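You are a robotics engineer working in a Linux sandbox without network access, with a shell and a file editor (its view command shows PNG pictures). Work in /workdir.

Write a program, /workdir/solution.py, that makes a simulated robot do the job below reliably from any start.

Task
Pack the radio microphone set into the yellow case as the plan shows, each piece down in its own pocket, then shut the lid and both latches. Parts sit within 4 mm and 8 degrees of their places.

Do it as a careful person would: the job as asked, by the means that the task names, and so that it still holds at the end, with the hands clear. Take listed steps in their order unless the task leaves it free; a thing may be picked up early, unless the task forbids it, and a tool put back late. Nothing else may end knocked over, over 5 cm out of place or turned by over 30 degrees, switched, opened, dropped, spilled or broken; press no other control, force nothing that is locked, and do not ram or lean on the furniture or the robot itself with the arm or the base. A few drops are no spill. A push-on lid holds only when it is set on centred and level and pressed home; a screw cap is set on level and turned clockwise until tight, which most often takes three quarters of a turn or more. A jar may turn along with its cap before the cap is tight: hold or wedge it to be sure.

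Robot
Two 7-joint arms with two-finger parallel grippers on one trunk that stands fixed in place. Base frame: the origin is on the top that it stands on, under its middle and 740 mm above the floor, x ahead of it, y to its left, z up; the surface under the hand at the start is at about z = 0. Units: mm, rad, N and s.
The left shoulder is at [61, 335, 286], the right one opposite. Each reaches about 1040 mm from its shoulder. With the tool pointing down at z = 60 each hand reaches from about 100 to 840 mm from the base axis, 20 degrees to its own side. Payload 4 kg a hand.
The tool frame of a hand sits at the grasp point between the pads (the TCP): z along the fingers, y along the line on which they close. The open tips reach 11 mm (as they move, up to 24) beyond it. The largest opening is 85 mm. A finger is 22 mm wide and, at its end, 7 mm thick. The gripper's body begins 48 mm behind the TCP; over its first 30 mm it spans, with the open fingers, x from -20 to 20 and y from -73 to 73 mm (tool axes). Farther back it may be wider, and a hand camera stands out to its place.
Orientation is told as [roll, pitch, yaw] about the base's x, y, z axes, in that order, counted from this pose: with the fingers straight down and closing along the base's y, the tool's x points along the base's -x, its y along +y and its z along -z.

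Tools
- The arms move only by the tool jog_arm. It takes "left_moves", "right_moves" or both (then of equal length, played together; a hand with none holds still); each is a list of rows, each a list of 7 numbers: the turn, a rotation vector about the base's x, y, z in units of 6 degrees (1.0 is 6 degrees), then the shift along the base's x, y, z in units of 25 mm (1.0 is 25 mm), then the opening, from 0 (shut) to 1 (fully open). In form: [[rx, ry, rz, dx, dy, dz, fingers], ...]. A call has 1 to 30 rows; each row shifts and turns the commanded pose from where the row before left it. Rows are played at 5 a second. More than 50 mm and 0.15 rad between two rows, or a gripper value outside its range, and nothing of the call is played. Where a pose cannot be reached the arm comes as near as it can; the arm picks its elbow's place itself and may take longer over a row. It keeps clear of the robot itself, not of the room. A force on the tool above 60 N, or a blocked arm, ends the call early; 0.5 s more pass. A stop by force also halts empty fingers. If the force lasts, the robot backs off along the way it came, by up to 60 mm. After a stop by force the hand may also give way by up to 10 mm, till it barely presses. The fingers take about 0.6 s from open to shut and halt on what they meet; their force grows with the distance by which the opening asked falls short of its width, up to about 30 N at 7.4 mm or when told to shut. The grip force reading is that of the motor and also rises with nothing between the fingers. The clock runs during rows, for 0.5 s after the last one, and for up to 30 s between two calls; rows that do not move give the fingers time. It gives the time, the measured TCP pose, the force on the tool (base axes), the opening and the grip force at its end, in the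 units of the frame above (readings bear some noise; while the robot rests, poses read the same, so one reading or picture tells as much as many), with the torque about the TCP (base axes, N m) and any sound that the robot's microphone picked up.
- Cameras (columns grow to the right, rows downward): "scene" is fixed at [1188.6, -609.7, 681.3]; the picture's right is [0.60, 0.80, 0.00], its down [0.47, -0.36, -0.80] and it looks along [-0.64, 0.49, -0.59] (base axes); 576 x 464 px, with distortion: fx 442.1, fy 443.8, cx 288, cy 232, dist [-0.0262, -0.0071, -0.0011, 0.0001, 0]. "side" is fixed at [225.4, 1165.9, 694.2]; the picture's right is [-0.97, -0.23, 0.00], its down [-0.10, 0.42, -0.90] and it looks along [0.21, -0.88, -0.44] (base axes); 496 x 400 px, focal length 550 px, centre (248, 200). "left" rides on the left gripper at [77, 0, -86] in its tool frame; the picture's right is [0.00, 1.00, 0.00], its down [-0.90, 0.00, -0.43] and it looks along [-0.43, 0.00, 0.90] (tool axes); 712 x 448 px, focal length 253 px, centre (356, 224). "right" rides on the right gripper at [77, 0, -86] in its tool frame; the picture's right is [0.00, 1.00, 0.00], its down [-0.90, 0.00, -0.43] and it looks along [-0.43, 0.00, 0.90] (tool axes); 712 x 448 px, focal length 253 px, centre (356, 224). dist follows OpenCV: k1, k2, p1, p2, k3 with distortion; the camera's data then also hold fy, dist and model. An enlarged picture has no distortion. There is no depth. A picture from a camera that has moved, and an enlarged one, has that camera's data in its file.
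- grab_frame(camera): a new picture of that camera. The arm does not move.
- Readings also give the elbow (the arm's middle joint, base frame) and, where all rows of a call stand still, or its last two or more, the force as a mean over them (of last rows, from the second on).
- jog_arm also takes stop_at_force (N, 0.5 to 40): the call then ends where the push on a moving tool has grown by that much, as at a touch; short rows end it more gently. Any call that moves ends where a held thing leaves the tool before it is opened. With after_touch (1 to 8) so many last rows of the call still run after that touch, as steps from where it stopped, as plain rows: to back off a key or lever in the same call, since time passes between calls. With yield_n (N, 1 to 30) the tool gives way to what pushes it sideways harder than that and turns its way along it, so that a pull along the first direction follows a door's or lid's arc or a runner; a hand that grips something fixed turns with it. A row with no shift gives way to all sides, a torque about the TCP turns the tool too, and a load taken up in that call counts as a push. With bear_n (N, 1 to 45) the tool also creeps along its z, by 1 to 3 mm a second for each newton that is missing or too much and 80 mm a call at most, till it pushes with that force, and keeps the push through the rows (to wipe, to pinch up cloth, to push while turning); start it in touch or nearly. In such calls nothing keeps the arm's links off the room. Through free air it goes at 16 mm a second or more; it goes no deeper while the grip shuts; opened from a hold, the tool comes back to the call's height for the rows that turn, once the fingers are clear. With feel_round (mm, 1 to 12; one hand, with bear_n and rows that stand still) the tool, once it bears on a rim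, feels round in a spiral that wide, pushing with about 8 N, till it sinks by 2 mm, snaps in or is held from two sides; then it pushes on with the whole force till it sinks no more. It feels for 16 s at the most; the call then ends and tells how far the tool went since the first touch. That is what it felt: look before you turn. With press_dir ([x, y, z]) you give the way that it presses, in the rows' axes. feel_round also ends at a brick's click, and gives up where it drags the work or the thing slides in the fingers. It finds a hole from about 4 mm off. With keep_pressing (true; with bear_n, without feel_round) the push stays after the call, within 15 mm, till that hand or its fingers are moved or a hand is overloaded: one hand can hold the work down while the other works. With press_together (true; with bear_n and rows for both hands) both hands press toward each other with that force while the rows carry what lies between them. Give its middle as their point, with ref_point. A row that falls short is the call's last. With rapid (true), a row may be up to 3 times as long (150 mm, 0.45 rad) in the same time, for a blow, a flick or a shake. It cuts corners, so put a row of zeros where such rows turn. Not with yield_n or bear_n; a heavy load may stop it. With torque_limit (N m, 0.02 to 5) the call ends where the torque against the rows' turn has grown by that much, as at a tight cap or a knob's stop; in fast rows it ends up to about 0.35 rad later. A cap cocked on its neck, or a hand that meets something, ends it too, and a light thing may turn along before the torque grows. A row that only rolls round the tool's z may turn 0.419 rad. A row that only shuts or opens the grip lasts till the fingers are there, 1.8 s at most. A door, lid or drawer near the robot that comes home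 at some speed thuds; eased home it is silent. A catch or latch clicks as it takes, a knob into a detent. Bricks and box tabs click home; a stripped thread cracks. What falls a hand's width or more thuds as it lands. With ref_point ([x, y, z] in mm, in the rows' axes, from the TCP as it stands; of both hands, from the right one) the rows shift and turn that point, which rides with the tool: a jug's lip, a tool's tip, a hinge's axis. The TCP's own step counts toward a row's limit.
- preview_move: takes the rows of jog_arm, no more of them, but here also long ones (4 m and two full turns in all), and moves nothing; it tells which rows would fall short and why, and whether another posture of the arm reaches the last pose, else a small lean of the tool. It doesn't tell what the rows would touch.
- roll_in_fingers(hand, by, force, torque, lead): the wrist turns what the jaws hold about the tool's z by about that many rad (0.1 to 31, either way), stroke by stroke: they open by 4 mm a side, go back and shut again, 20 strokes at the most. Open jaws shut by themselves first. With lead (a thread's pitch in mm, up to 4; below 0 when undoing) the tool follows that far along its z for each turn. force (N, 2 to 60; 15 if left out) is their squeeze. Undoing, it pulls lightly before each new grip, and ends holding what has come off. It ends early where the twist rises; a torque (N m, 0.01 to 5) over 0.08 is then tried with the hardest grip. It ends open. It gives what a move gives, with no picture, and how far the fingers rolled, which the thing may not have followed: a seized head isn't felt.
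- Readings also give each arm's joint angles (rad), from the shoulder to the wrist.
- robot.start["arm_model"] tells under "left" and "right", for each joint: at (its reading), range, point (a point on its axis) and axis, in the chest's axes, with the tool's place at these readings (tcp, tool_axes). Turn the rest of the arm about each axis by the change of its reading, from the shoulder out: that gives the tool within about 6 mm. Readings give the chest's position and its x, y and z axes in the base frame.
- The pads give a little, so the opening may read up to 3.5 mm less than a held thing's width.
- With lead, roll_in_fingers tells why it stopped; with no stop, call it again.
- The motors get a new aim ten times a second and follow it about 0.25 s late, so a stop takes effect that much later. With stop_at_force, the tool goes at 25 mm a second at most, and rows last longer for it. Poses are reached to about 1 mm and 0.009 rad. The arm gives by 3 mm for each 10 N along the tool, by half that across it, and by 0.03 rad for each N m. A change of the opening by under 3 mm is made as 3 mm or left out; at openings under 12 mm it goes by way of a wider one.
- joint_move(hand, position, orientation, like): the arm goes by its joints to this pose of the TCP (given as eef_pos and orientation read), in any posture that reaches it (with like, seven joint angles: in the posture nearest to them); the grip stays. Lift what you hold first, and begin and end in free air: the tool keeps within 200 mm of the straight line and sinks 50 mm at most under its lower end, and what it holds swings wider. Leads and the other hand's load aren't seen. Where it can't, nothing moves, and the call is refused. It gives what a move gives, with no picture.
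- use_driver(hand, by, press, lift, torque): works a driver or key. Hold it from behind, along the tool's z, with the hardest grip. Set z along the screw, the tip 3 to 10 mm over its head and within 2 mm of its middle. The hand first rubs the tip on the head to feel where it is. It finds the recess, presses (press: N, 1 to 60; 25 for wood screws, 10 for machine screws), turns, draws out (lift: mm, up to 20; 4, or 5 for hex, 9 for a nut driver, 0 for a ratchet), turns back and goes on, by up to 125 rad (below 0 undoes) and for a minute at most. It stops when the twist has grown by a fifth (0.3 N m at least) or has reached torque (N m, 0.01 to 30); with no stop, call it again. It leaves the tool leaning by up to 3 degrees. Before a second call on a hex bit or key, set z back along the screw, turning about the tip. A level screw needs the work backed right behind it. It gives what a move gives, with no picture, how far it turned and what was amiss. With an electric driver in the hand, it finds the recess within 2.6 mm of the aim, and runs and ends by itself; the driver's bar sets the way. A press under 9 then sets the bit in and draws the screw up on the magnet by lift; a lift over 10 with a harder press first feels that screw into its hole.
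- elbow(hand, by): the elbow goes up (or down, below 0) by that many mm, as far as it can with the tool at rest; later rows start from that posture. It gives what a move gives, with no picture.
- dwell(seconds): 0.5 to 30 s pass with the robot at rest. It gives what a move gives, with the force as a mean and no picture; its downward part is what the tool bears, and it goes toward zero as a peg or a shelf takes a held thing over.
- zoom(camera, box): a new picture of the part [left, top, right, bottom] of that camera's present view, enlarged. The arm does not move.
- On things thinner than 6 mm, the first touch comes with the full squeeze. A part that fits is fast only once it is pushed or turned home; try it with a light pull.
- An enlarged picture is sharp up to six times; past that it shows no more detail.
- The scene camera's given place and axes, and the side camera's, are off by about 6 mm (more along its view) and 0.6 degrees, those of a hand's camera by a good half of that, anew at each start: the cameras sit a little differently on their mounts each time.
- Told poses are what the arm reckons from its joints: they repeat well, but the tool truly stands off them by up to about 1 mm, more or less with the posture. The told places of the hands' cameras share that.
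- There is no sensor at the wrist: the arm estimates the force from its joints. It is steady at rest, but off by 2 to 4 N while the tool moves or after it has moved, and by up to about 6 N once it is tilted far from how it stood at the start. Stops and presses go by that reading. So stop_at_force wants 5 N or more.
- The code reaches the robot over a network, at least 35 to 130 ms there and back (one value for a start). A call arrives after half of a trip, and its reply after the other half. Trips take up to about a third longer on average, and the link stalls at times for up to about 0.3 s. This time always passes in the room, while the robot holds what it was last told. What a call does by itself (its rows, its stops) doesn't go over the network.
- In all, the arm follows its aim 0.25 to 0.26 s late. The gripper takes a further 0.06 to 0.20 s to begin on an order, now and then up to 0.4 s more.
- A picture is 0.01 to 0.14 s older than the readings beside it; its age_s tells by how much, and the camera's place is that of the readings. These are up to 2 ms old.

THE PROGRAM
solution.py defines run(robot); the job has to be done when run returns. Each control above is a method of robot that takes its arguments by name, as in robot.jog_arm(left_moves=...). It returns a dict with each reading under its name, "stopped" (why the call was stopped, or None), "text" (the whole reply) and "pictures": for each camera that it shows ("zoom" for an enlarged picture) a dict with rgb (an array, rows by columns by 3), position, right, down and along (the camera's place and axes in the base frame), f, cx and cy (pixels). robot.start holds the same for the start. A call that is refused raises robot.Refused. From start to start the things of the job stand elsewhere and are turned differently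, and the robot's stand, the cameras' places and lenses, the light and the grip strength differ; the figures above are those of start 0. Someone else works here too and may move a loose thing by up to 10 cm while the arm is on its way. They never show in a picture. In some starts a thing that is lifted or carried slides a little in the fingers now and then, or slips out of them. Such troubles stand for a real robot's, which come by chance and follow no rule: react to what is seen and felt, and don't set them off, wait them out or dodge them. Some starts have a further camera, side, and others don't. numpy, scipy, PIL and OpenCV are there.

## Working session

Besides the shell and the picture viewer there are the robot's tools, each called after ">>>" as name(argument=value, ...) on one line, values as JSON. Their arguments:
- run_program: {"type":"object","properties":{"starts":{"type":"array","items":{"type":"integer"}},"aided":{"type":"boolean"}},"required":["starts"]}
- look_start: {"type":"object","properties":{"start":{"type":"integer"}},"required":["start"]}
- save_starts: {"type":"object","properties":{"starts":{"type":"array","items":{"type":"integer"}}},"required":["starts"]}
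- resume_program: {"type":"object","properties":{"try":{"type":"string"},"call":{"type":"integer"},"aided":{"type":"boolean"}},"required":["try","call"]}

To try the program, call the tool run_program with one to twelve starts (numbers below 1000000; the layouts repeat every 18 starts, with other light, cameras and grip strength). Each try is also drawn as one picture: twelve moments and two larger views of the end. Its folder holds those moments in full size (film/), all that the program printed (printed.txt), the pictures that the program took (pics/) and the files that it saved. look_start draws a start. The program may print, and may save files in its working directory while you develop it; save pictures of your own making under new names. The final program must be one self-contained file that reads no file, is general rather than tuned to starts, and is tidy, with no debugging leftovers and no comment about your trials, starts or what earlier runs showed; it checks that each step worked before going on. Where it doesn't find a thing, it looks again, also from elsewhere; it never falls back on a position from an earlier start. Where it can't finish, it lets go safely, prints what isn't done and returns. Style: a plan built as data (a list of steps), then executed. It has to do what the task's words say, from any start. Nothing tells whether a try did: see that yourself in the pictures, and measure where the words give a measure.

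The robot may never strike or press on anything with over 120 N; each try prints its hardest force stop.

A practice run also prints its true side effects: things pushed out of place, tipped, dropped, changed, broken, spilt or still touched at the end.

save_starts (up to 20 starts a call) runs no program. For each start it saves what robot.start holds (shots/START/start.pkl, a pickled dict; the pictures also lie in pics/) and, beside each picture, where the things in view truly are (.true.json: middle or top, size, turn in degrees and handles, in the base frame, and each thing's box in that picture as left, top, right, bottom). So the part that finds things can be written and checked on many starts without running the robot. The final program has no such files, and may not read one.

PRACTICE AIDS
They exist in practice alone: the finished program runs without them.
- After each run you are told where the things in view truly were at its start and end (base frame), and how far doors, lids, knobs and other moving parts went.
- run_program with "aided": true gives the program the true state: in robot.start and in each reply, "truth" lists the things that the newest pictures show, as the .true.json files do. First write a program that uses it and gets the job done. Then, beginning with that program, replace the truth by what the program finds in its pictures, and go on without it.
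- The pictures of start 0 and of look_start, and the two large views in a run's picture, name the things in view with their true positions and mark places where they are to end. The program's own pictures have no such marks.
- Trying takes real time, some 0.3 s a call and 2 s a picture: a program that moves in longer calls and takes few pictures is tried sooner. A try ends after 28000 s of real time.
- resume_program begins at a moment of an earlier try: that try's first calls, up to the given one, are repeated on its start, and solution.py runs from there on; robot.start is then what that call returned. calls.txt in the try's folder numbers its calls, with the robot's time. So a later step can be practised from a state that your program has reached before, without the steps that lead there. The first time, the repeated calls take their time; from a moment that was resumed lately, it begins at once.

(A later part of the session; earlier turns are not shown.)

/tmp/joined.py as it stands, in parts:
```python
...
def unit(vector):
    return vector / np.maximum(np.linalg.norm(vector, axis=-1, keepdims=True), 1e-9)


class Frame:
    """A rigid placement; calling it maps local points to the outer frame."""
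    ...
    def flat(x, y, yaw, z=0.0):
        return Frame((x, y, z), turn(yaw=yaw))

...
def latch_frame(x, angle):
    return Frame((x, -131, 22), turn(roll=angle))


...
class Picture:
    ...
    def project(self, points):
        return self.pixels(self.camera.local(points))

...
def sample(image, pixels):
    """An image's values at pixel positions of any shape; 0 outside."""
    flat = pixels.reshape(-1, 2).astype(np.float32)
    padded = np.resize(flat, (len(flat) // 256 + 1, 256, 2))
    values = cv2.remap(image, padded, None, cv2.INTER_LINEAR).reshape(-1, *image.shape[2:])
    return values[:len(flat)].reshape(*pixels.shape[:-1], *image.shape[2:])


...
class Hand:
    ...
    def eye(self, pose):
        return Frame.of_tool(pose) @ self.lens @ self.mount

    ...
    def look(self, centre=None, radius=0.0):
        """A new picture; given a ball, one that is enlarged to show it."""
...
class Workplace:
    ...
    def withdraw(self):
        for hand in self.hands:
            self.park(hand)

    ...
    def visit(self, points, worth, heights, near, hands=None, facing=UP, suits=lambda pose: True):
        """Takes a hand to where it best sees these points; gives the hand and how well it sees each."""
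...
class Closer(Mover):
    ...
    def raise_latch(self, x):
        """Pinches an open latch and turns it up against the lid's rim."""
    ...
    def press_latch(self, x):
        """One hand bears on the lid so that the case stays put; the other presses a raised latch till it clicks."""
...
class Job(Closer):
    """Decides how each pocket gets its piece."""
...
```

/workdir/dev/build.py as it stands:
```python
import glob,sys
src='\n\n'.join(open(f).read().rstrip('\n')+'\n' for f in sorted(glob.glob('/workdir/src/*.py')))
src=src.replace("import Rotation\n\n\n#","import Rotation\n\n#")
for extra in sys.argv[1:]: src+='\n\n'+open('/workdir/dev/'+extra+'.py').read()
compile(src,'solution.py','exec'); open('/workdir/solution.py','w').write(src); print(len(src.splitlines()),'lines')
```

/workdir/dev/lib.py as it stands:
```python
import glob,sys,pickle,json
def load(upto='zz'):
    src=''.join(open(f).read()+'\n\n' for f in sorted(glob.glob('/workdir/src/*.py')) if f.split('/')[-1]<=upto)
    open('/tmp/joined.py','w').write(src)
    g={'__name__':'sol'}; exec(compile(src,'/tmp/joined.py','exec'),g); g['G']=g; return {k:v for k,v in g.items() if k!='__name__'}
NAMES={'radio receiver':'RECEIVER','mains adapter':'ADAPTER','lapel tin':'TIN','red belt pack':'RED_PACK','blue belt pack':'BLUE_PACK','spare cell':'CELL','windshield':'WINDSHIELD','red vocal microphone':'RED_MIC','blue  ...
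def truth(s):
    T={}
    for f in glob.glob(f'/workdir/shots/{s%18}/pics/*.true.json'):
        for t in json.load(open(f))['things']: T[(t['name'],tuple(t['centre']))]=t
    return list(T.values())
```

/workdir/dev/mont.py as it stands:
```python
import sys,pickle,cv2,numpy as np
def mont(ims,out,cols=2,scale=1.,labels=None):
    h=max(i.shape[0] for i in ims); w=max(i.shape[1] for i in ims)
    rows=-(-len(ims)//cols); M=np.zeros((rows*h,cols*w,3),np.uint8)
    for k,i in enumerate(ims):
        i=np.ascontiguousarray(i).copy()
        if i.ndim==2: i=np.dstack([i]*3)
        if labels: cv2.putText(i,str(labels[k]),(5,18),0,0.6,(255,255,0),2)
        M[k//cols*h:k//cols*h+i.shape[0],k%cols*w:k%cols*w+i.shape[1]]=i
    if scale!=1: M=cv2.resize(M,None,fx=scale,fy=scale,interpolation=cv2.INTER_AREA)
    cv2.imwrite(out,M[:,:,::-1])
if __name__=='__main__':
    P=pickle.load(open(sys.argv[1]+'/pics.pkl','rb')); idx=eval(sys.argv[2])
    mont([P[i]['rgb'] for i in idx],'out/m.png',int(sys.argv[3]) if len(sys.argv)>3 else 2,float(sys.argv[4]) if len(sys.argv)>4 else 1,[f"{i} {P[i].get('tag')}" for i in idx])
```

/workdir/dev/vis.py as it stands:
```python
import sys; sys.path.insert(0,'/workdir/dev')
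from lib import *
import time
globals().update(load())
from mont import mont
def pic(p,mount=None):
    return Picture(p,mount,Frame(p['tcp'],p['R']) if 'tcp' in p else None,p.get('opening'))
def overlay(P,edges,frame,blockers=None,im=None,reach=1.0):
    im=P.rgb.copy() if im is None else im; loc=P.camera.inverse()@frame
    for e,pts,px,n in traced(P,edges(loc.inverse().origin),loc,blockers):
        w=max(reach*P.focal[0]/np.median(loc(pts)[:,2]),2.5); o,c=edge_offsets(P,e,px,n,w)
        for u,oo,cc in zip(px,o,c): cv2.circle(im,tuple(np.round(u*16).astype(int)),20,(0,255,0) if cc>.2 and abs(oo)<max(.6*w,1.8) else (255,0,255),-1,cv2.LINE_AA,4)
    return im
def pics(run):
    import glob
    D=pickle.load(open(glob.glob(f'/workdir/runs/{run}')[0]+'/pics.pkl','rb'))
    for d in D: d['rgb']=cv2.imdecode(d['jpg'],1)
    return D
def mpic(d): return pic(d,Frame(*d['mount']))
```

```bash
cd /workdir; grep -n "press_latch\|raise_latch" runs/022_start45/moves.txt | cut -c1-210 | tail -120
```

```text
196:486 738.3 jog_arm right 7 pos [632.1 -13.6 159. ] err [-0.3  0.3 -0.6] open 56.2 F [-0.5, 0.7, 1.3] {} None ['raise_latch']
197:488 740.5 jog_arm right 3 pos [632.3 -13.8  81.2] err [-0.4 -0.3 -0.5] open 56.2 F [-2.4, 0.6, 1.2] {} None ['raise_latch']
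200:494 749.6 jog_arm right 9 pos [619.4 -27.3  74.7] err [-0.7 -0.2 -1.2] open 35.5 F [-3.2, 3.2, -4.5] {} None ['raise_latch']
202:497 754.0 jog_arm right 6 pos [620.3 -27.  160.8] err [0.2 0.1 0.7] open 57.0 F [-0.2, 1.0, 0.1] {} None ['raise_latch']
203:500 757.0 jog_arm right 7 pos [483.5 121.7 159.9] err [-0.4  0.8  0.2] open 57.0 F [0.0, 0.8, -0.1] {} None ['raise_latch']
204:502 759.2 jog_arm right 3 pos [484.2 121.2  81.4] err [ 0.2  0.5 -0.1] open 57.0 F [-1.2, 0.0, 0.9] {} None ['raise_latch']
207:508 768.2 jog_arm right 9 pos [471.  107.5  73.1] err [-0.7  0.6 -3. ] open 35.5 F [-3.0, 1.3, -5.4] {} None ['raise_latch']
209:511 772.7 jog_arm right 6 pos [471.8 107.3 160.5] err [0.1 0.4 0.2] open 55.9 F [-0.4, 1.9, -0.9] {} None ['raise_latch']
210:514 779.6 jog_arm right 26 pos [ 259.9 -599.9  385.6] err [ 0.1  0.5 -0.3] open 55.9 F [-0.6, 3.7, 1.8] {} None ['press_latch']
211:516 783.5 joint_move right 0 pos [ 260.1 -600.7  385.6] err [ 0.3 -0.3 -0.3] open 55.9 F [-0.4, 2.0, 0.3] {} None ['press_latch']
212:519 788.6 jog_arm right 22 pos [ 456.6 -161.2  171.8] err [-0.4  0.6 -0.6] open 42.2 F [0.3, 0.7, 0.8] {} None ['press_latch']
213:521 790.7 jog_arm right 3 pos [ 457.3 -161.2  144.6] err [-0.1  0.9 -0.1] open 42.2 F [-0.9, 2.0, 1.8] {} None ['press_latch']
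214:523 797.3 jog_arm left 25 pos [638.1  -7.  160. ] err [ 0.2  0.3 -0. ] open 0.0 F [-1.1, 1.2, 1.4] {} None ['press_latch']
215:525 799.9 jog_arm left 5 pos [638.1  -6.9  88. ] err [ 0.2  0.6 -0.2] open 0.0 F [-0.8, -0.1, 2.6] {} None ['press_latch']
218:529 805.4 jog_arm left 4 pos [625.4 -20.3  88.6] err [-0.4  0.6  0.6] open 0.0 F [0.8, 2.2, 1.0] {} None ['press_latch']
219:530 806.5 jog_arm left 2 pos [623.3 -23.5  88.5] err [-0.5 -0.4  0.5] open 0.0 F [-0.4, 1.0, 0.7] {} None ['press_latch']
220:531 807.6 jog_arm left 2 pos [621.7 -25.7  88.3] err [-0.1 -0.4  0.3] open 0.0 F [-1.1, 1.3, 0.3] {} None ['press_latch']
221:532 808.6 jog_arm left 2 pos [619.2 -27.1  88.4] err [-0.5  0.5  0.4] open 0.0 F [0.3, 1.5, 0.5] {} None ['press_latch']
222:533 809.5 jog_arm left 2 pos [618.  -29.4  88.4] err [0.3 0.4 0.4] open 0.0 F [0.7, 2.3, -0.1] {} None ['press_latch']
223:534 810.4 jog_arm left 2 pos [617.8 -29.6  88.5] err [2.1 2.4 0.5] open 0.0 F [2.8, 4.3, 0.0] {} None ['press_latch']
224:535 811.4 jog_arm left 2 pos [617.5 -29.6  88.7] err [3.8 4.6 0.7] open 0.0 F [4.5, 6.3, 0.2] {} None ['press_latch']
225:536 812.3 jog_arm left 2 pos [617.5 -29.8  88.8] err [5.8 6.6 0.8] open 0.0 F [6.6, 8.2, 0.2] {} None ['press_latch']
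226:537 813.3 jog_arm left 2 pos [617.3 -30.   88.9] err [7.6 8.7 0.9] open 0.0 F [8.7, 9.9, -0.1] {} None ['press_latch']
227:538 814.2 jog_arm left 2 pos [617.1 -30.1  89.1] err [ 9.5 10.8  1.1] open 0.0 F [10.7, 12.0, -0.2] {} None ['press_latch']
228:539 815.1 jog_arm left 2 pos [616.7 -30.5  89.2] err [11.1 12.6  1.2] open 0.0 F [13.5, 12.5, -0.2] {} None ['press_latch']
229:540 816.1 jog_arm left 2 pos [616.5 -30.6  89.3] err [12.9 14.7  1.3] open 0.0 F [15.4, 14.7, -0.3] {} None ['press_latch']
230:541 817.0 jog_arm left 2 pos [615.  -32.3  90.7] err [13.4 15.2  2.7] open 0.0 F [15.8, 16.0, 0.3] {} None ['press_latch']
231:542 818.4 jog_arm left 4 pos [637.9  -7.   88.1] err [0.  0.6 0.1] open 0.0 F [-0.2, -0.5, 1.0] {} None ['press_latch']
232:544 820.2 jog_arm right 3 pos [ 457.7 -161.4  146. ] err [  0.5   0.6 -26.5] open 42.5 F [1.1, 0.1, -1.6] {} stopped in row 3 (right hand): the held thing left the tool; the commanded pose is now the measur
233:546 822.2 jog_arm right 2 pos [ 456.8 -161.2  173. ] err [-0.3  0.3  0.3] open 42.5 F [-1.3, 0.9, -0.3] {} None ['press_latch']
234:548 824.8 jog_arm left 5 pos [637.7  -7.4 159.6] err [-0.   0.3 -0. ] open 0.0 F [-2.1, 1.4, -0.7] {} None ['press_latch']
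235:551 831.5 jog_arm left 25 pos [260.9 600.4 386.7] err [0.9 1.  0.6] open 0.0 F [-0.7, -0.5, 0.5] {} None ['press_latch']
236:554 837.6 jog_arm right 22 pos [ 259.5 -600.   385.4] err [-0.8 -0.  -0.4] open 42.5 F [-1.4, 2.9, -0.7] {} None ['press_latch']
237:558 843.7 jog_arm right 22 pos [352.8 -66.8 172.7] err [-1.1  1.2 -0.2] open 42.5 F [-0.5, 0.9, -0.5] {} None ['press_latch']
238:560 845.9 jog_arm right 3 pos [354.3 -68.  143.8] err [-0.2  0.4 -0.6] open 42.5 F [-0.3, 1.2, 0.4] {} None ['press_latch']
239:562 851.3 jog_arm left 19 pos [489.2 127.2 159.5] err [ 0.3  0.6 -0. ] open 0.0 F [-0.7, 1.4, 1.4] {} None ['press_latch']
240:564 853.9 jog_arm left 5 pos [489.5 126.9  87.5] err [-0.3  0.4 -0.4] open 0.0 F [0.2, 0.5, 1.0] {} None ['press_latch']
243:568 859.7 jog_arm left 4 pos [481.  116.8  91.2] err [2.9 3.1 3.5] open 0.0 F [4.9, 7.3, 5.9] {} None ['press_latch']
244:569 860.6 jog_arm left 2 pos [480.3 116.1  92.4] err [4.2 4.6 4.7] open 0.0 F [6.1, 8.2, 7.9] {} None ['press_latch']
245:570 861.5 jog_arm left 2 pos [479.2 115.   94. ] err [5.1 5.7 6.3] open 0.0 F [7.2, 11.1, 11.1] {} None ['press_latch']
246:571 862.5 jog_arm left 2 pos [478.1 113.8  95.5] err [6.1 6.7 7.8] open 0.0 F [7.3, 12.3, 13.5] {} None ['press_latch']
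247:572 863.4 jog_arm left 2 pos [477.2 112.9  96.6] err [7.2 8.  8.9] open 0.0 F [8.1, 14.8, 16.1] {} None ['press_latch']
248:573 864.4 jog_arm left 2 pos [475.8 111.   98.4] err [ 7.8  8.4 10.7] open 0.0 F [6.9, 16.2, 18.9] {} None ['press_latch']
249:574 865.3 jog_arm left 2 pos [474.1 109.5 100.3] err [ 8.1  9.1 12.6] open 0.0 F [8.1, 16.5, 21.7] {} None ['press_latch']
250:575 866.3 jog_arm left 2 pos [472.4 107.6 101.8] err [ 8.4  9.4 14.1] open 0.0 F [6.5, 18.8, 25.2] {} None ['press_latch']
251:576 867.2 jog_arm left 2 pos [470.6 105.4 104. ] err [ 8.6  9.4 16.3] open 0.0 F [5.5, 18.4, 28.0] {} None ['press_latch']
252:577 868.1 jog_arm left 2 pos [468.3 102.9 105.5] err [ 8.4  9.1 17.8] open 0.0 F [4.5, 18.8, 32.6] {} None ['press_latch']
253:578 869.1 jog_arm left 2 pos [467.2 101.  106.4] err [ 9.3  9.5 18.7] open 0.0 F [5.7, 20.5, 32.1] {} None ['press_latch']
254:579 870.0 jog_arm left 2 pos [466.3  98.9 106.5] err [10.4  9.6 18.8] open 0.0 F [7.7, 20.1, 32.9] {} None ['press_latch']
255:580 871.0 jog_arm left 2 pos [465.1  95.6 107.1] err [11.2  8.5 19.4] open 0.0 F [8.9, 19.3, 32.3] {} None ['press_latch']
256:581 871.9 jog_arm left 2 pos [463.8  93.  107.1] err [11.9  8.1 19.4] open 0.0 F [10.0, 17.3, 31.9] {} None ['press_latch']
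257:582 872.8 jog_arm left 2 pos [462.2  90.8 107. ] err [12.4  8.1 19.3] open 0.0 F [10.7, 17.3, 31.7] {} None ['press_latch']
258:583 873.8 jog_arm left 2 pos [461.7  90.1 107.4] err [13.9  9.7 19.7] open 0.0 F [13.5, 19.5, 31.6] {} None ['press_latch']
259:584 874.7 jog_arm left 2 pos [461.4  89.7 107.5] err [15.6 11.5 19.8] open 0.0 F [16.3, 22.9, 31.5] {} None ['press_latch']
260:585 876.1 jog_arm left 4 pos [490.1 127.6  87.5] err [-0.1  0.5 -0.2] open 0.0 F [-1.3, -0.3, 0.4] {} None ['press_latch']
261:587 878.0 jog_arm right 3 pos [353.7 -68.7 147. ] err [  0.5   0.  -25.3] open 42.5 F [-0.5, 2.4, 1.5] {} stopped in row 3 (right hand): the held thing left the tool; the commanded pose is now the measured 
262:589 880.0 jog_arm right 2 pos [353.3 -67.4 172.4] err [-0.2  0.3 -0.2] open 42.5 F [-1.3, 3.5, 0.1] {} None ['press_latch']
263:591 882.6 jog_arm left 5 pos [489.8 127.7 160. ] err [-0.   1.1  0.3] open 0.0 F [-0.6, -0.2, -1.6] {} None ['press_latch']
264:594 888.0 jog_arm left 19 pos [259.6 599.7 386.7] err [-0.4  0.9  0.3] open 0.0 F [-1.1, -0.5, 0.5] {} None ['press_latch']
269:607 913.8 jog_arm right 22 pos [348.2 -72.1 173. ] err [ 0.  -0.1  0.6] open 42.5 F [-0.9, 0.5, -1.1] {} None ['press_latch']
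270:609 916.0 jog_arm right 3 pos [347.8 -71.7 144. ] err [-0.5 -0.   0.2] open 42.5 F [-0.9, 2.2, -0.2] {} None ['press_latch']
271:611 921.4 jog_arm left 19 pos [484.8 122.6 159.9] err [0.1 0.5 0.2] open 0.0 F [-2.4, 0.0, 0.4] {} None ['press_latch']
272:613 923.9 jog_arm left 5 pos [484.5 122.6  87.5] err [-0.2  0.3 -0.3] open 0.0 F [-1.8, 1.0, 0.3] {} None ['press_latch']
275:617 929.2 jog_arm left 4 pos [475.8 113.9  92.3] err [2.9 4.7 4.5] open 0.0 F [4.2, 6.8, 7.1] {} None ['press_latch']
276:618 930.2 jog_arm left 2 pos [475.2 112.9  93.2] err [4.3 5.9 5.4] open 0.0 F [4.5, 10.4, 10.9] {} None ['press_latch']
277:619 931.1 jog_arm left 2 pos [474.  111.5  94.9] err [5.1 6.8 7.1] open 0.0 F [4.8, 12.3, 13.1] {} None ['press_latch']
278:620 932.1 jog_arm left 2 pos [472.7 110.3  96.7] err [5.9 7.8 8.9] open 0.0 F [5.4, 14.2, 15.4] {} None ['press_latch']
279:621 933.0 jog_arm left 2 pos [471.4 108.9  97.6] err [6.6 8.6 9.8] open 0.0 F [5.2, 14.8, 18.0] {} None ['press_latch']
280:622 933.9 jog_arm left 2 pos [469.7 107.   99.5] err [ 6.9  8.9 11.7] open 0.0 F [5.1, 15.7, 21.4] {} None ['press_latch']
281:623 934.9 jog_arm left 2 pos [468.  104.9 101.3] err [ 7.2  9.  13.5] open 0.0 F [4.7, 17.6, 24.1] {} None ['press_latch']
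282:624 935.8 jog_arm left 2 pos [466.  102.9 102.6] err [ 7.2  9.3 14.8] open 0.0 F [4.3, 18.1, 28.5] {} None ['press_latch']
283:625 936.9 jog_arm left 2 pos [462.9  99.6 104.7] err [ 6.1  8.2 16.9] open 0.0 F [0.7, 18.9, 33.2] {} None ['press_latch']
284:626 937.8 jog_arm left 2 pos [460.4  96.7 106.5] err [ 5.7  7.5 18.7] open 0.0 F [-2.1, 18.5, 35.9] {} None ['press_latch']
285:627 938.7 jog_arm left 2 pos [459.6  95.8 106.8] err [ 6.9  8.8 19. ] open 0.0 F [0.7, 20.8, 37.1] {} None ['press_latch']
286:628 939.7 jog_arm left 2 pos [459.1  94.6 107. ] err [ 8.4  9.8 19.2] open 0.0 F [3.0, 22.4, 36.6] {} None ['press_latch']
287:629 940.6 jog_arm left 2 pos [458.8  93.5 107.2] err [10.1 11.  19.4] open 0.0 F [5.1, 23.1, 36.1] {} None ['press_latch']
288:630 941.6 jog_arm left 2 pos [458.4  93.2 107.3] err [11.7 12.9 19.5] open 0.0 F [7.9, 25.6, 35.8] {} None ['press_latch']
289:631 942.5 jog_arm left 2 pos [458.   92.8 107.5] err [13.4 14.7 19.7] open 0.0 F [10.8, 28.4, 35.6] {} None ['press_latch']
290:632 943.4 jog_arm left 2 pos [456.5  91.  108. ] err [13.9 15.1 20.2] open 0.0 F [10.8, 27.8, 37.5] {} None ['press_latch']
291:633 944.8 jog_arm left 4 pos [484.8 122.9  88. ] err [-0.2  0.4  0.2] open 0.0 F [-2.4, -1.1, 0.6] {} None ['press_latch']
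292:635 946.7 jog_arm right 3 pos [347.5 -72.7 143.1] err [ -1.   -0.3 -29.3] open 41.4 F [-2.6, 0.3, -0.9] {} stopped in row 2 (right hand): the held thing left the tool; the commanded pose is now the measured
293:637 948.7 jog_arm right 2 pos [348.1 -71.8 172.8] err [0.  0.3 0.5] open 41.4 F [-1.5, -0.1, -0.3] {} None ['press_latch']
294:639 951.2 jog_arm left 5 pos [484.4 122.5 160. ] err [-0.4  0.2  0.4] open 0.0 F [0.2, 0.3, -0.8] {} None ['press_latch']
295:642 956.7 jog_arm left 19 pos [260.5 600.4 386.4] err [0.2 0.7 0.5] open 0.0 F [-0.3, 0.2, -1.2] {} None ['press_latch']
```

```bash
cd /workdir/dev; cat > c1.py <<'E'
from vis import *
D=pics('022_start45'); ims=[]
for i in (70,71):
    d=D[i]; P=mpic(d); t=[t for t in d['truth'] if t['name']=='yellow case'][0]
    print(t)
    im=overlay(P,shut_case_edges,Frame.flat(*t['centre'][:2],np.radians(t['yaw'])))
    ims+= [P.rgb,im]
mont(ims,'/workdir/out/m.png',2,1.3)
E
python c1.py; cat ../runs/022_start45/printed.txt | tail -30 | cut -c1-600; ls ../runs/022_start45/film
```

```text
{'name': 'yellow case', 'centre': [425.0, -91.0, 31.0], 'size': [330.0, 250.0, 62.0], 'yaw': 138.0, 'tilt': 0, 'foot_top_z': [0.0, 62.0]}
{'name': 'yellow case', 'centre': [425.0, -91.0, 31.0], 'size': [330.0, 250.0, 62.0], 'yaw': 138.0, 'tilt': 0, 'foot_top_z': [0.0, 62.0]}
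press the right latch home: the latch did not click
The set is packed, and the lid and both latches are shut.
00_0s.png
01_53s.png
02_87s.png
03_134s.png
04_172s.png
05_240s.png
06_302s.png
07_433s.png
08_538s.png
09_739s.png
10_865s.png
11_964s.png
```

View /workdir/out/m.png

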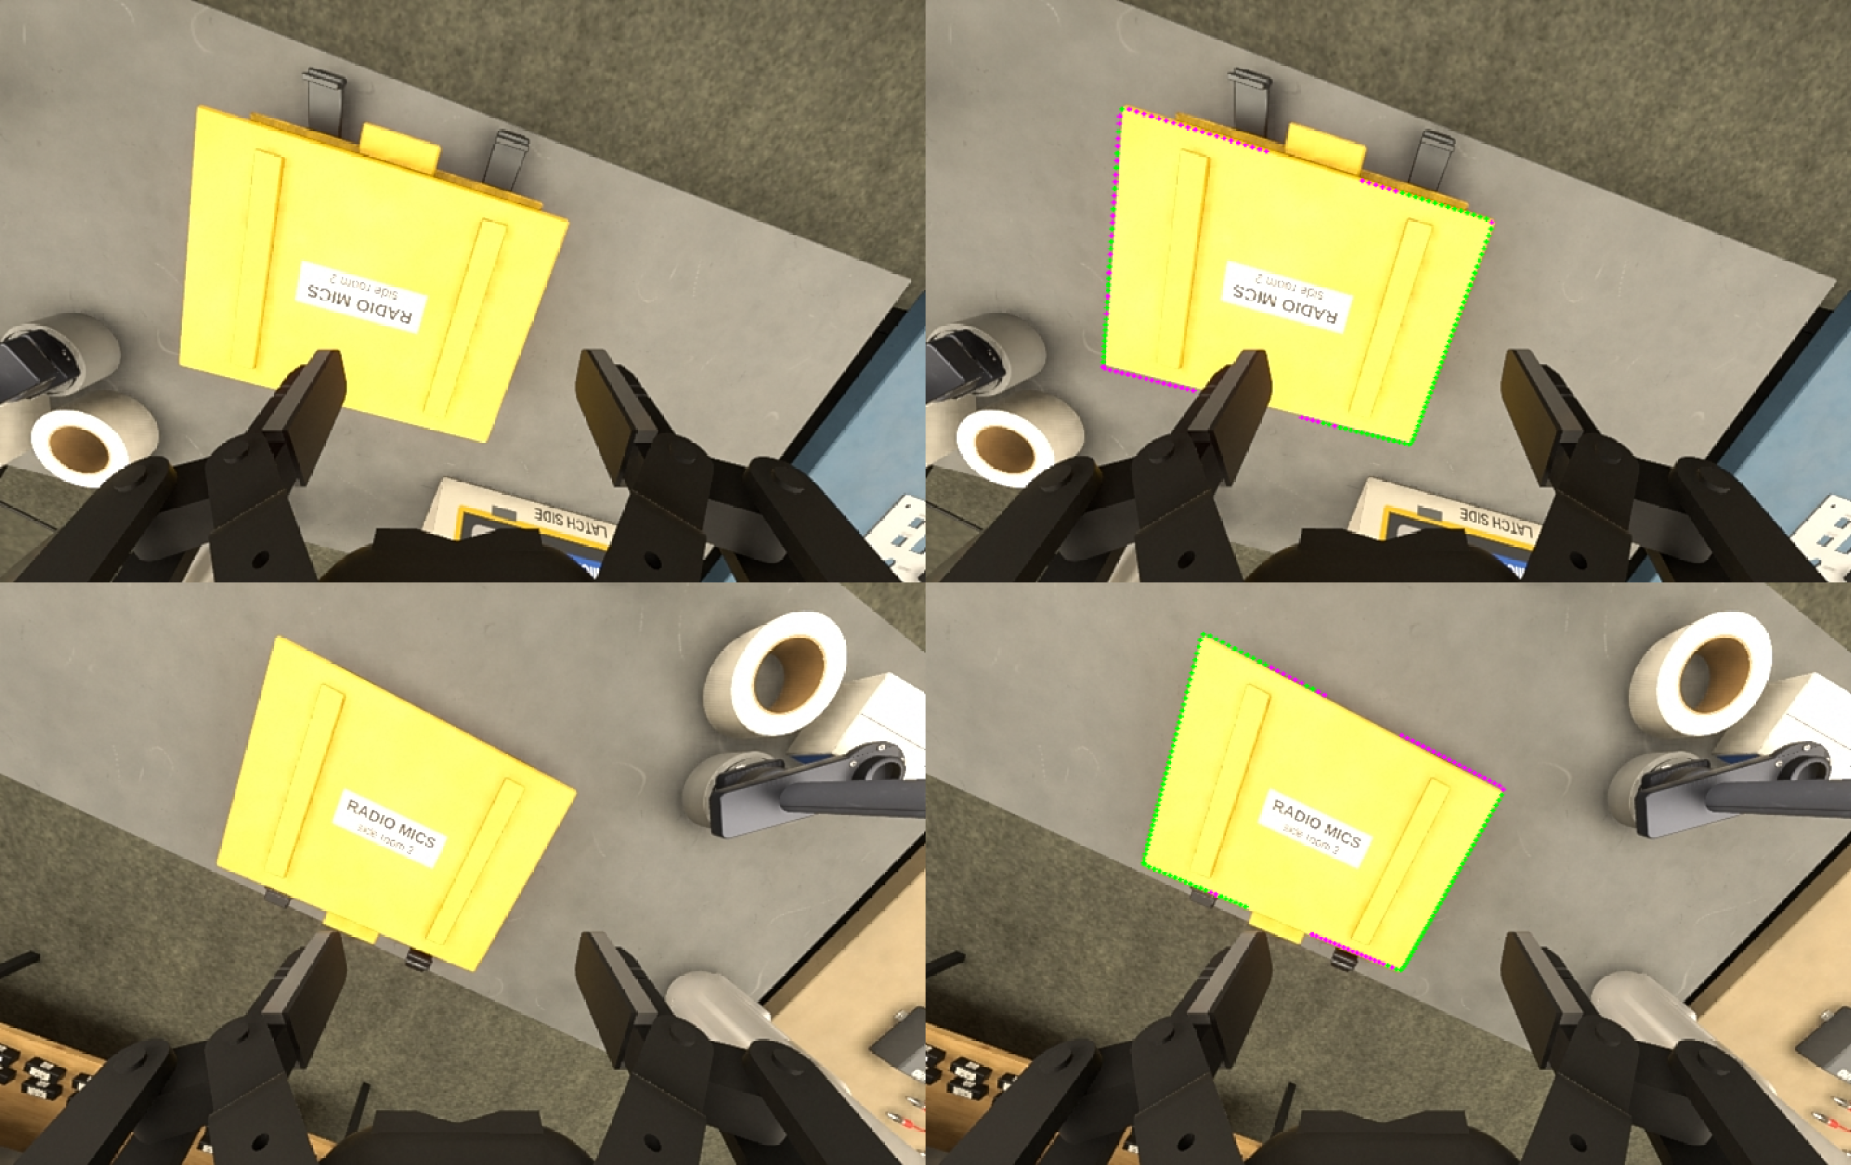

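```bash
cd /workdir/dev; cat ex9.py; cat > ex10.py <<'E'
def run(robot):
    job = Job(robot)
    for f in (job.raise_hands, job.find_case, job.calibrate_cameras, job.read_plan, job.survey, job.shut_lid): f()
    def views():
        case = job.scene.case
        for x in (-100, 100):
            for f in ((0, -0.3, 1), (np.sign(x) * 0.8, -0.3, 1)):
                facing = case.frame.axes @ unit(np.array(f, float))
                pts = case.frame([(x, -165, 90), (x, -200, 70)])
                try:
                    hand, _ = job.visit(pts, np.ones(2), (200, 260), 260, facing=facing, suits=lambda pose: unit(job.hands[0].eye(pose).origin - pts[0]) @ facing > 0.95)
                    hand.look(case.frame((x, -160, 60)), 60)
                except Setback as e: print(e)
    views()
    job.raise_latch(-100.); job.raise_latch(100.)
    views()
    job.press_latch(-100.)
    views()
    job.withdraw()
E
cd ..; python dev/build.py ex10 debug
```

```text
def run(robot):
    j=_restore(robot,'018_start18',84)
    f=j.placing; bias=[np.array([1.8,-1.8,0])]
    j.placing=lambda h,t: shifted(f(h,t),bias[0])
    tin=next(p for p in POCKETS if TIN in p.kinds)
    print(carry_out(j,Step('tin',j.pack,(tin,True))))
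    for name,b in (('right windshield pocket',(2.5,0,0)),('inner cell pocket',(2.5,2.5,0))):
        pk=next(p for p in POCKETS if p.name==name); piece=next(p for p in j.packed() if p.pocket is pk)
        j.scene.solids(); piece.pocket=None; bias[0]=np.zeros(3)
        w=j.watch_load
        def wl(h):
            if h.grip:
                g=h.grip; h.fingers(0); h.fingers(g)
            j.watch_load=w; return w(h)
        j.watch_load=wl
        print(attempt('unpack',j.restage,piece,seats(j.scene.case.frame,pk)))
        bias[0]=np.array(b,float)
        print(carry_out(j,Step(name,j.pack,(pk,True))))
2469 lines
```

>>> run_program(starts=[45], aided=true)

```text
start 45: the program ran to its end; ended at 401 s after 242 calls; force stops 0; side effects: none; picture: runs/023_start45/film.png
truly, at the start (base frame, mm): yellow case middle [425.0, -91.0, 31.0], turned 138.0 degrees; radio receiver middle [472.0, -393.0, 32.0], turned 136.0 degrees; mains adapter middle [152.0, -43.0, 28.0], turned 53.0 degrees; lapel tin middle [241.0, 160.0, 26.0], turned -44.0 degrees; red belt pack middle [179.0, 299.0, 33.0], turned -177.0 degrees; blue belt pack middle [583.0, -382.0, 33.0], turned -74.0 degrees; spare cell middle [665.0, -320.0, 29.0], turned 59.0 degrees; spare cell middle [147.0, 58.0, 29.0], turned -55.0 degrees; windshield middle [647.0, -251.0, 30.0], turned 45.0 degrees; windshield middle [248.0, 37.0, 30.0], turned 79.0 degrees; red vocal microphone middle [784.0, -235.0, 19.0], turned -46.0 degrees; blue vocal microphone middle [317.0, 229.0, 19.0], turned 139.0 degrees; yellow case lid middle [302.0, -226.0, 183.0], turned to 100.0 degrees (shut 0.0, open 100.0); yellow case right latch middle [465.0, 101.0, 23.0], turned to 70.0 degrees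 (shut 0.0, open 70.0); yellow case left latch middle [613.0, -33.0, 23.0], turned to 70.0 degrees (shut 0.0, open 70.0); packing plan middle [430.0, -621.0, 133.0], turned 135.0 degrees
truly, at the end (base frame, mm): yellow case middle [427.0, -89.0, 31.0], turned 138.0 degrees; radio receiver middle [472.0, -393.0, 32.0], turned 136.0 degrees; mains adapter middle [152.0, -43.0, 28.0], turned 53.0 degrees; lapel tin middle [241.0, 160.0, 26.0], turned -44.0 degrees; red belt pack middle [179.0, 299.0, 33.0], turned -177.0 degrees; blue belt pack middle [583.0, -382.0, 33.0], turned -74.0 degrees; spare cell middle [665.0, -320.0, 29.0], turned 59.0 degrees; spare cell middle [147.0, 58.0, 29.0], turned -55.0 degrees; windshield middle [647.0, -251.0, 30.0], turned 45.0 degrees; windshield middle [248.0, 37.0, 30.0], turned 79.0 degrees; red vocal microphone middle [784.0, -235.0, 19.0], turned -46.0 degrees; blue vocal microphone middle [317.0, 229.0, 19.0], turned 139.0 degrees; packing plan middle [430.0, -621.0, 133.0], turned 135.0 degrees
truly, parts that move: yellow case lid turns from 0 (shut) to 100 (open) degrees: 100 at the start, -0 to 100 on the way, -0 at the end; yellow case right latch turns from 0 (shut) to 70 (open) degrees: 70 at the start, 22.4 to 70 on the way, 22.6 at the end; yellow case left latch turns from 0 (shut) to 70 (open) degrees: 70 at the start, 0 to 70 on the way, 0 at the end
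```

```bash
cd /workdir/dev; tail -32 ../runs/023_start45/log.txt; cat > c2.py <<'E'
from vis import *
D=pics('023_start45'); n=len(D)
mont([d['rgb'] for d in D[-12:]],'/workdir/out/m.png',4,.68,[str(i) for i in range(n-12,n)])
E
python c2.py
```

```text
[104 189s] match   #28 receiver 0.67 [ 476. -394.   32.] err [ 3.9 -0.5 -0. ] -0.4 tilt 0 
[104 189s] read_label   [0.9  0.16] 
[109 198s] feel   short 0.3 [-0.2 -0.2 -0.2] F [-1.3  1.1  1.8] 
[111 201s] fingers   64 -> 69.9 24.7 
[114 212s] feel   short 9.7 [-3.6 -4.2  7.9] F [-2.6  0.8  0.4] 
[118 216s] swing_lid  
[121 222s] visit right [465.  -3. 339.] [ 11. 338.] share 0.86 
[122 222s] see_shut_case 1.00 case [428.1 -88.6] 137.60 err [2.1 1.4] -0.4 
[126 231s] visit right [540.  26. 241.] [ -8. 197.] share 1.00 
[130 234s] visit right [687. -53. 201.] [ 18. 172.] share 1.00 
[134 241s] visit right [573.  44. 200.] [  3. 294.] share 1.00 
[138 245s] visit right [463. 142. 215.] [-25. 311.] share 1.00 
[146 256s] feel   short 0.4 [-0.   0.   0.4] F [0.5 2.4 1.2] 
[148 258s] fingers   30 -> 35.5 24.3 
[153 266s] raise_latch  
[160 275s] feel   short 0.7 [-0.   0.1 -0.7] F [0.5 2.9 1.6] 
[162 277s] fingers   30 -> 35.5 24.5 
[167 284s] raise_latch  
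[170 288s] visit right [558.  58. 224.] [  2. 185.] share 1.00 
[174 295s] visit right [763. -58. 202.] [-24.  64.] share 1.00 
[179 305s] visit right [526.  55. 218.] [  5. 251.] share 1.00 
[183 310s] visit right [500. 129. 220.] [-20. 314.] share 1.00 
[199 339s] feel   short 8.4 [-0.3  0.3  8.4] F [-2.6  0.3  1.4] 
[200 341s] bear   BEAR [ 452.1 -164.7  132.8] F [-10.6  -4.5  34.9]  
[210 351s]   HEARD click
[213 354s]   STOP jog_arm stopped in row 2 (right hand): the held thing left the tool; the commanded pose is now the measured one
[221 366s] press_latch  
[224 369s] visit right [574. -46. 234.] [-10. 257.] share 1.00 
[228 376s] visit right [670. -40. 204.] [ 10. 139.] share 1.00 
[233 385s] visit right [587.  68. 204.] [ 18. 293.] share 1.00 
[237 390s] visit right [492. 142. 205.] [-12. 348.] share 1.00 
[242 402s] END cpu 26 pics 42
```

View /workdir/out/m.png

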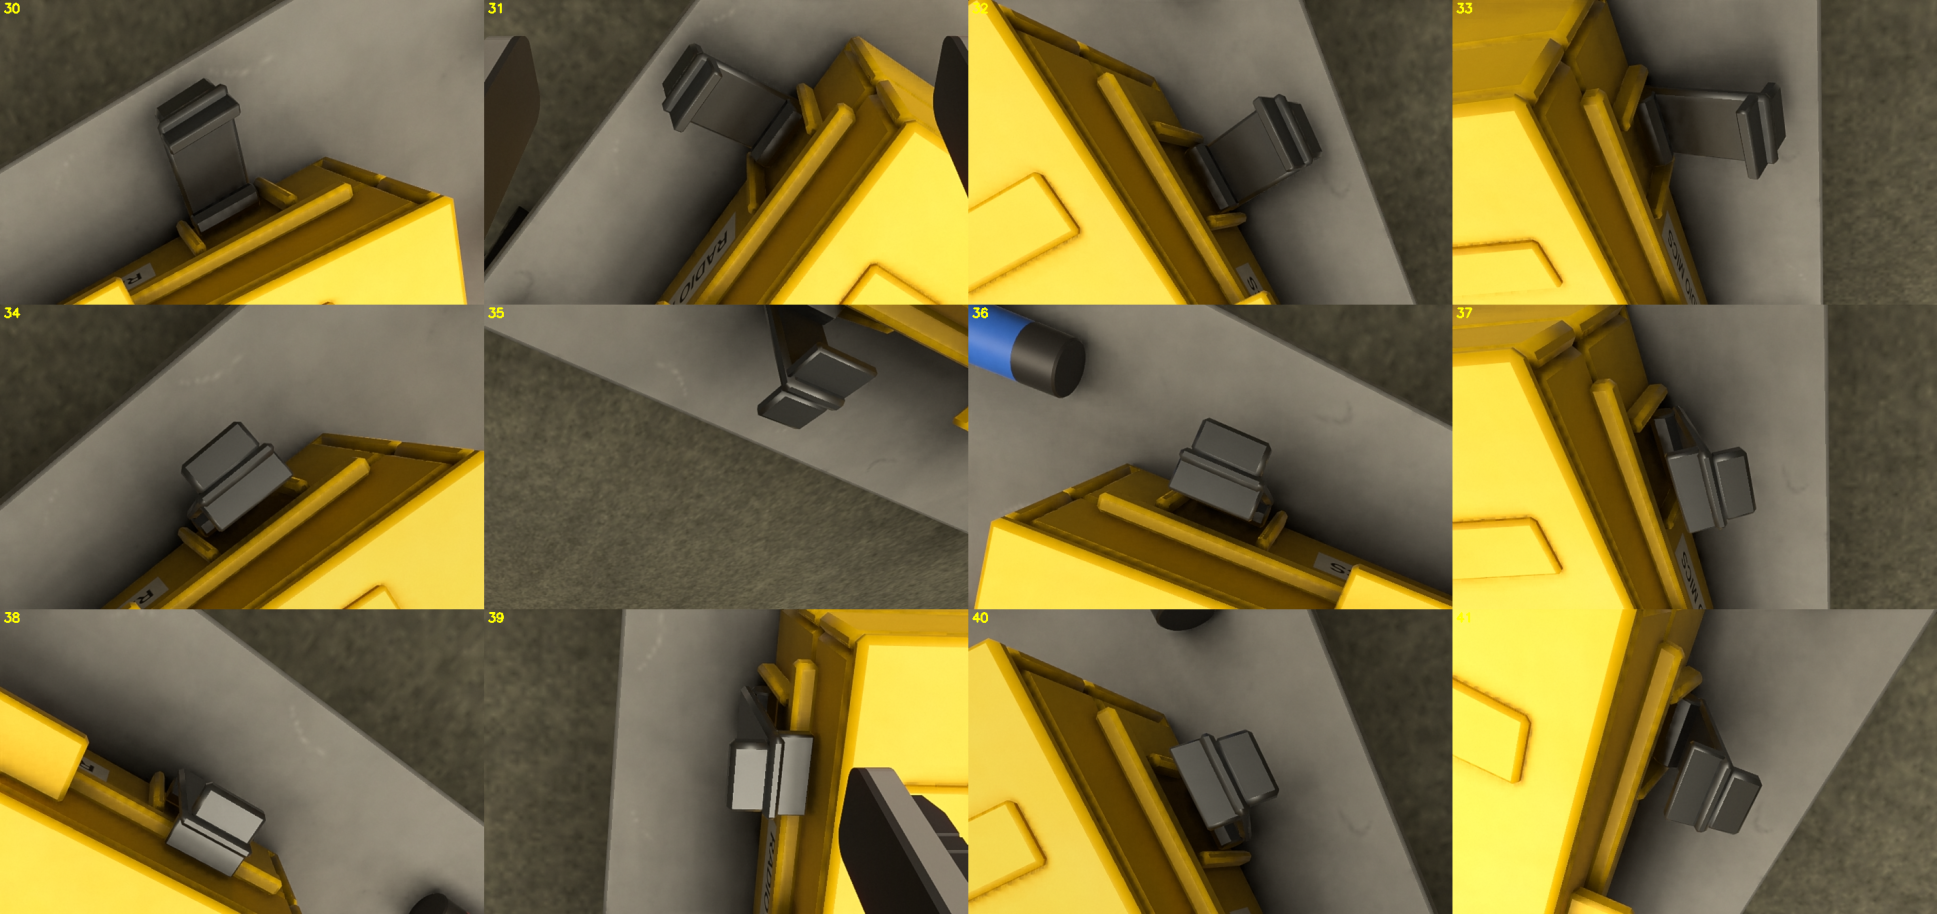

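```bash
cd /workdir/dev; cat > c3.py <<'E'
from vis import *
D=pics('023_start45'); ims=[]
case=Frame(*D[38]['state']['case'])
def grid(P,fr,z):
    x,y=np.meshgrid(np.arange(-30,30,.125),np.arange(20,-40,-.125))
    im=sample(P.rgb,P.project(fr(np.dstack([x,y,np.full_like(x,z)]))))
    im=np.clip(im.astype(float)*1.6,0,255).astype(np.uint8)
    for k in range(0,481,40): cv2.line(im,(k,0),(k,480),(0,120,255),1); cv2.line(im,(0,k),(480,k),(0,120,255),1)
    return im
for z in (58,61):
  for i,x,a in ((38,-100,0),(39,-100,0),(36,100,22.6),(37,100,22.6)):
    ims.append(grid(mpic(D[i]),case@latch_frame(x,np.radians(a)),z))
mont(ims,'/workdir/out/m.png',4,1)
E
python c3.py
```

```text
(no output)
```

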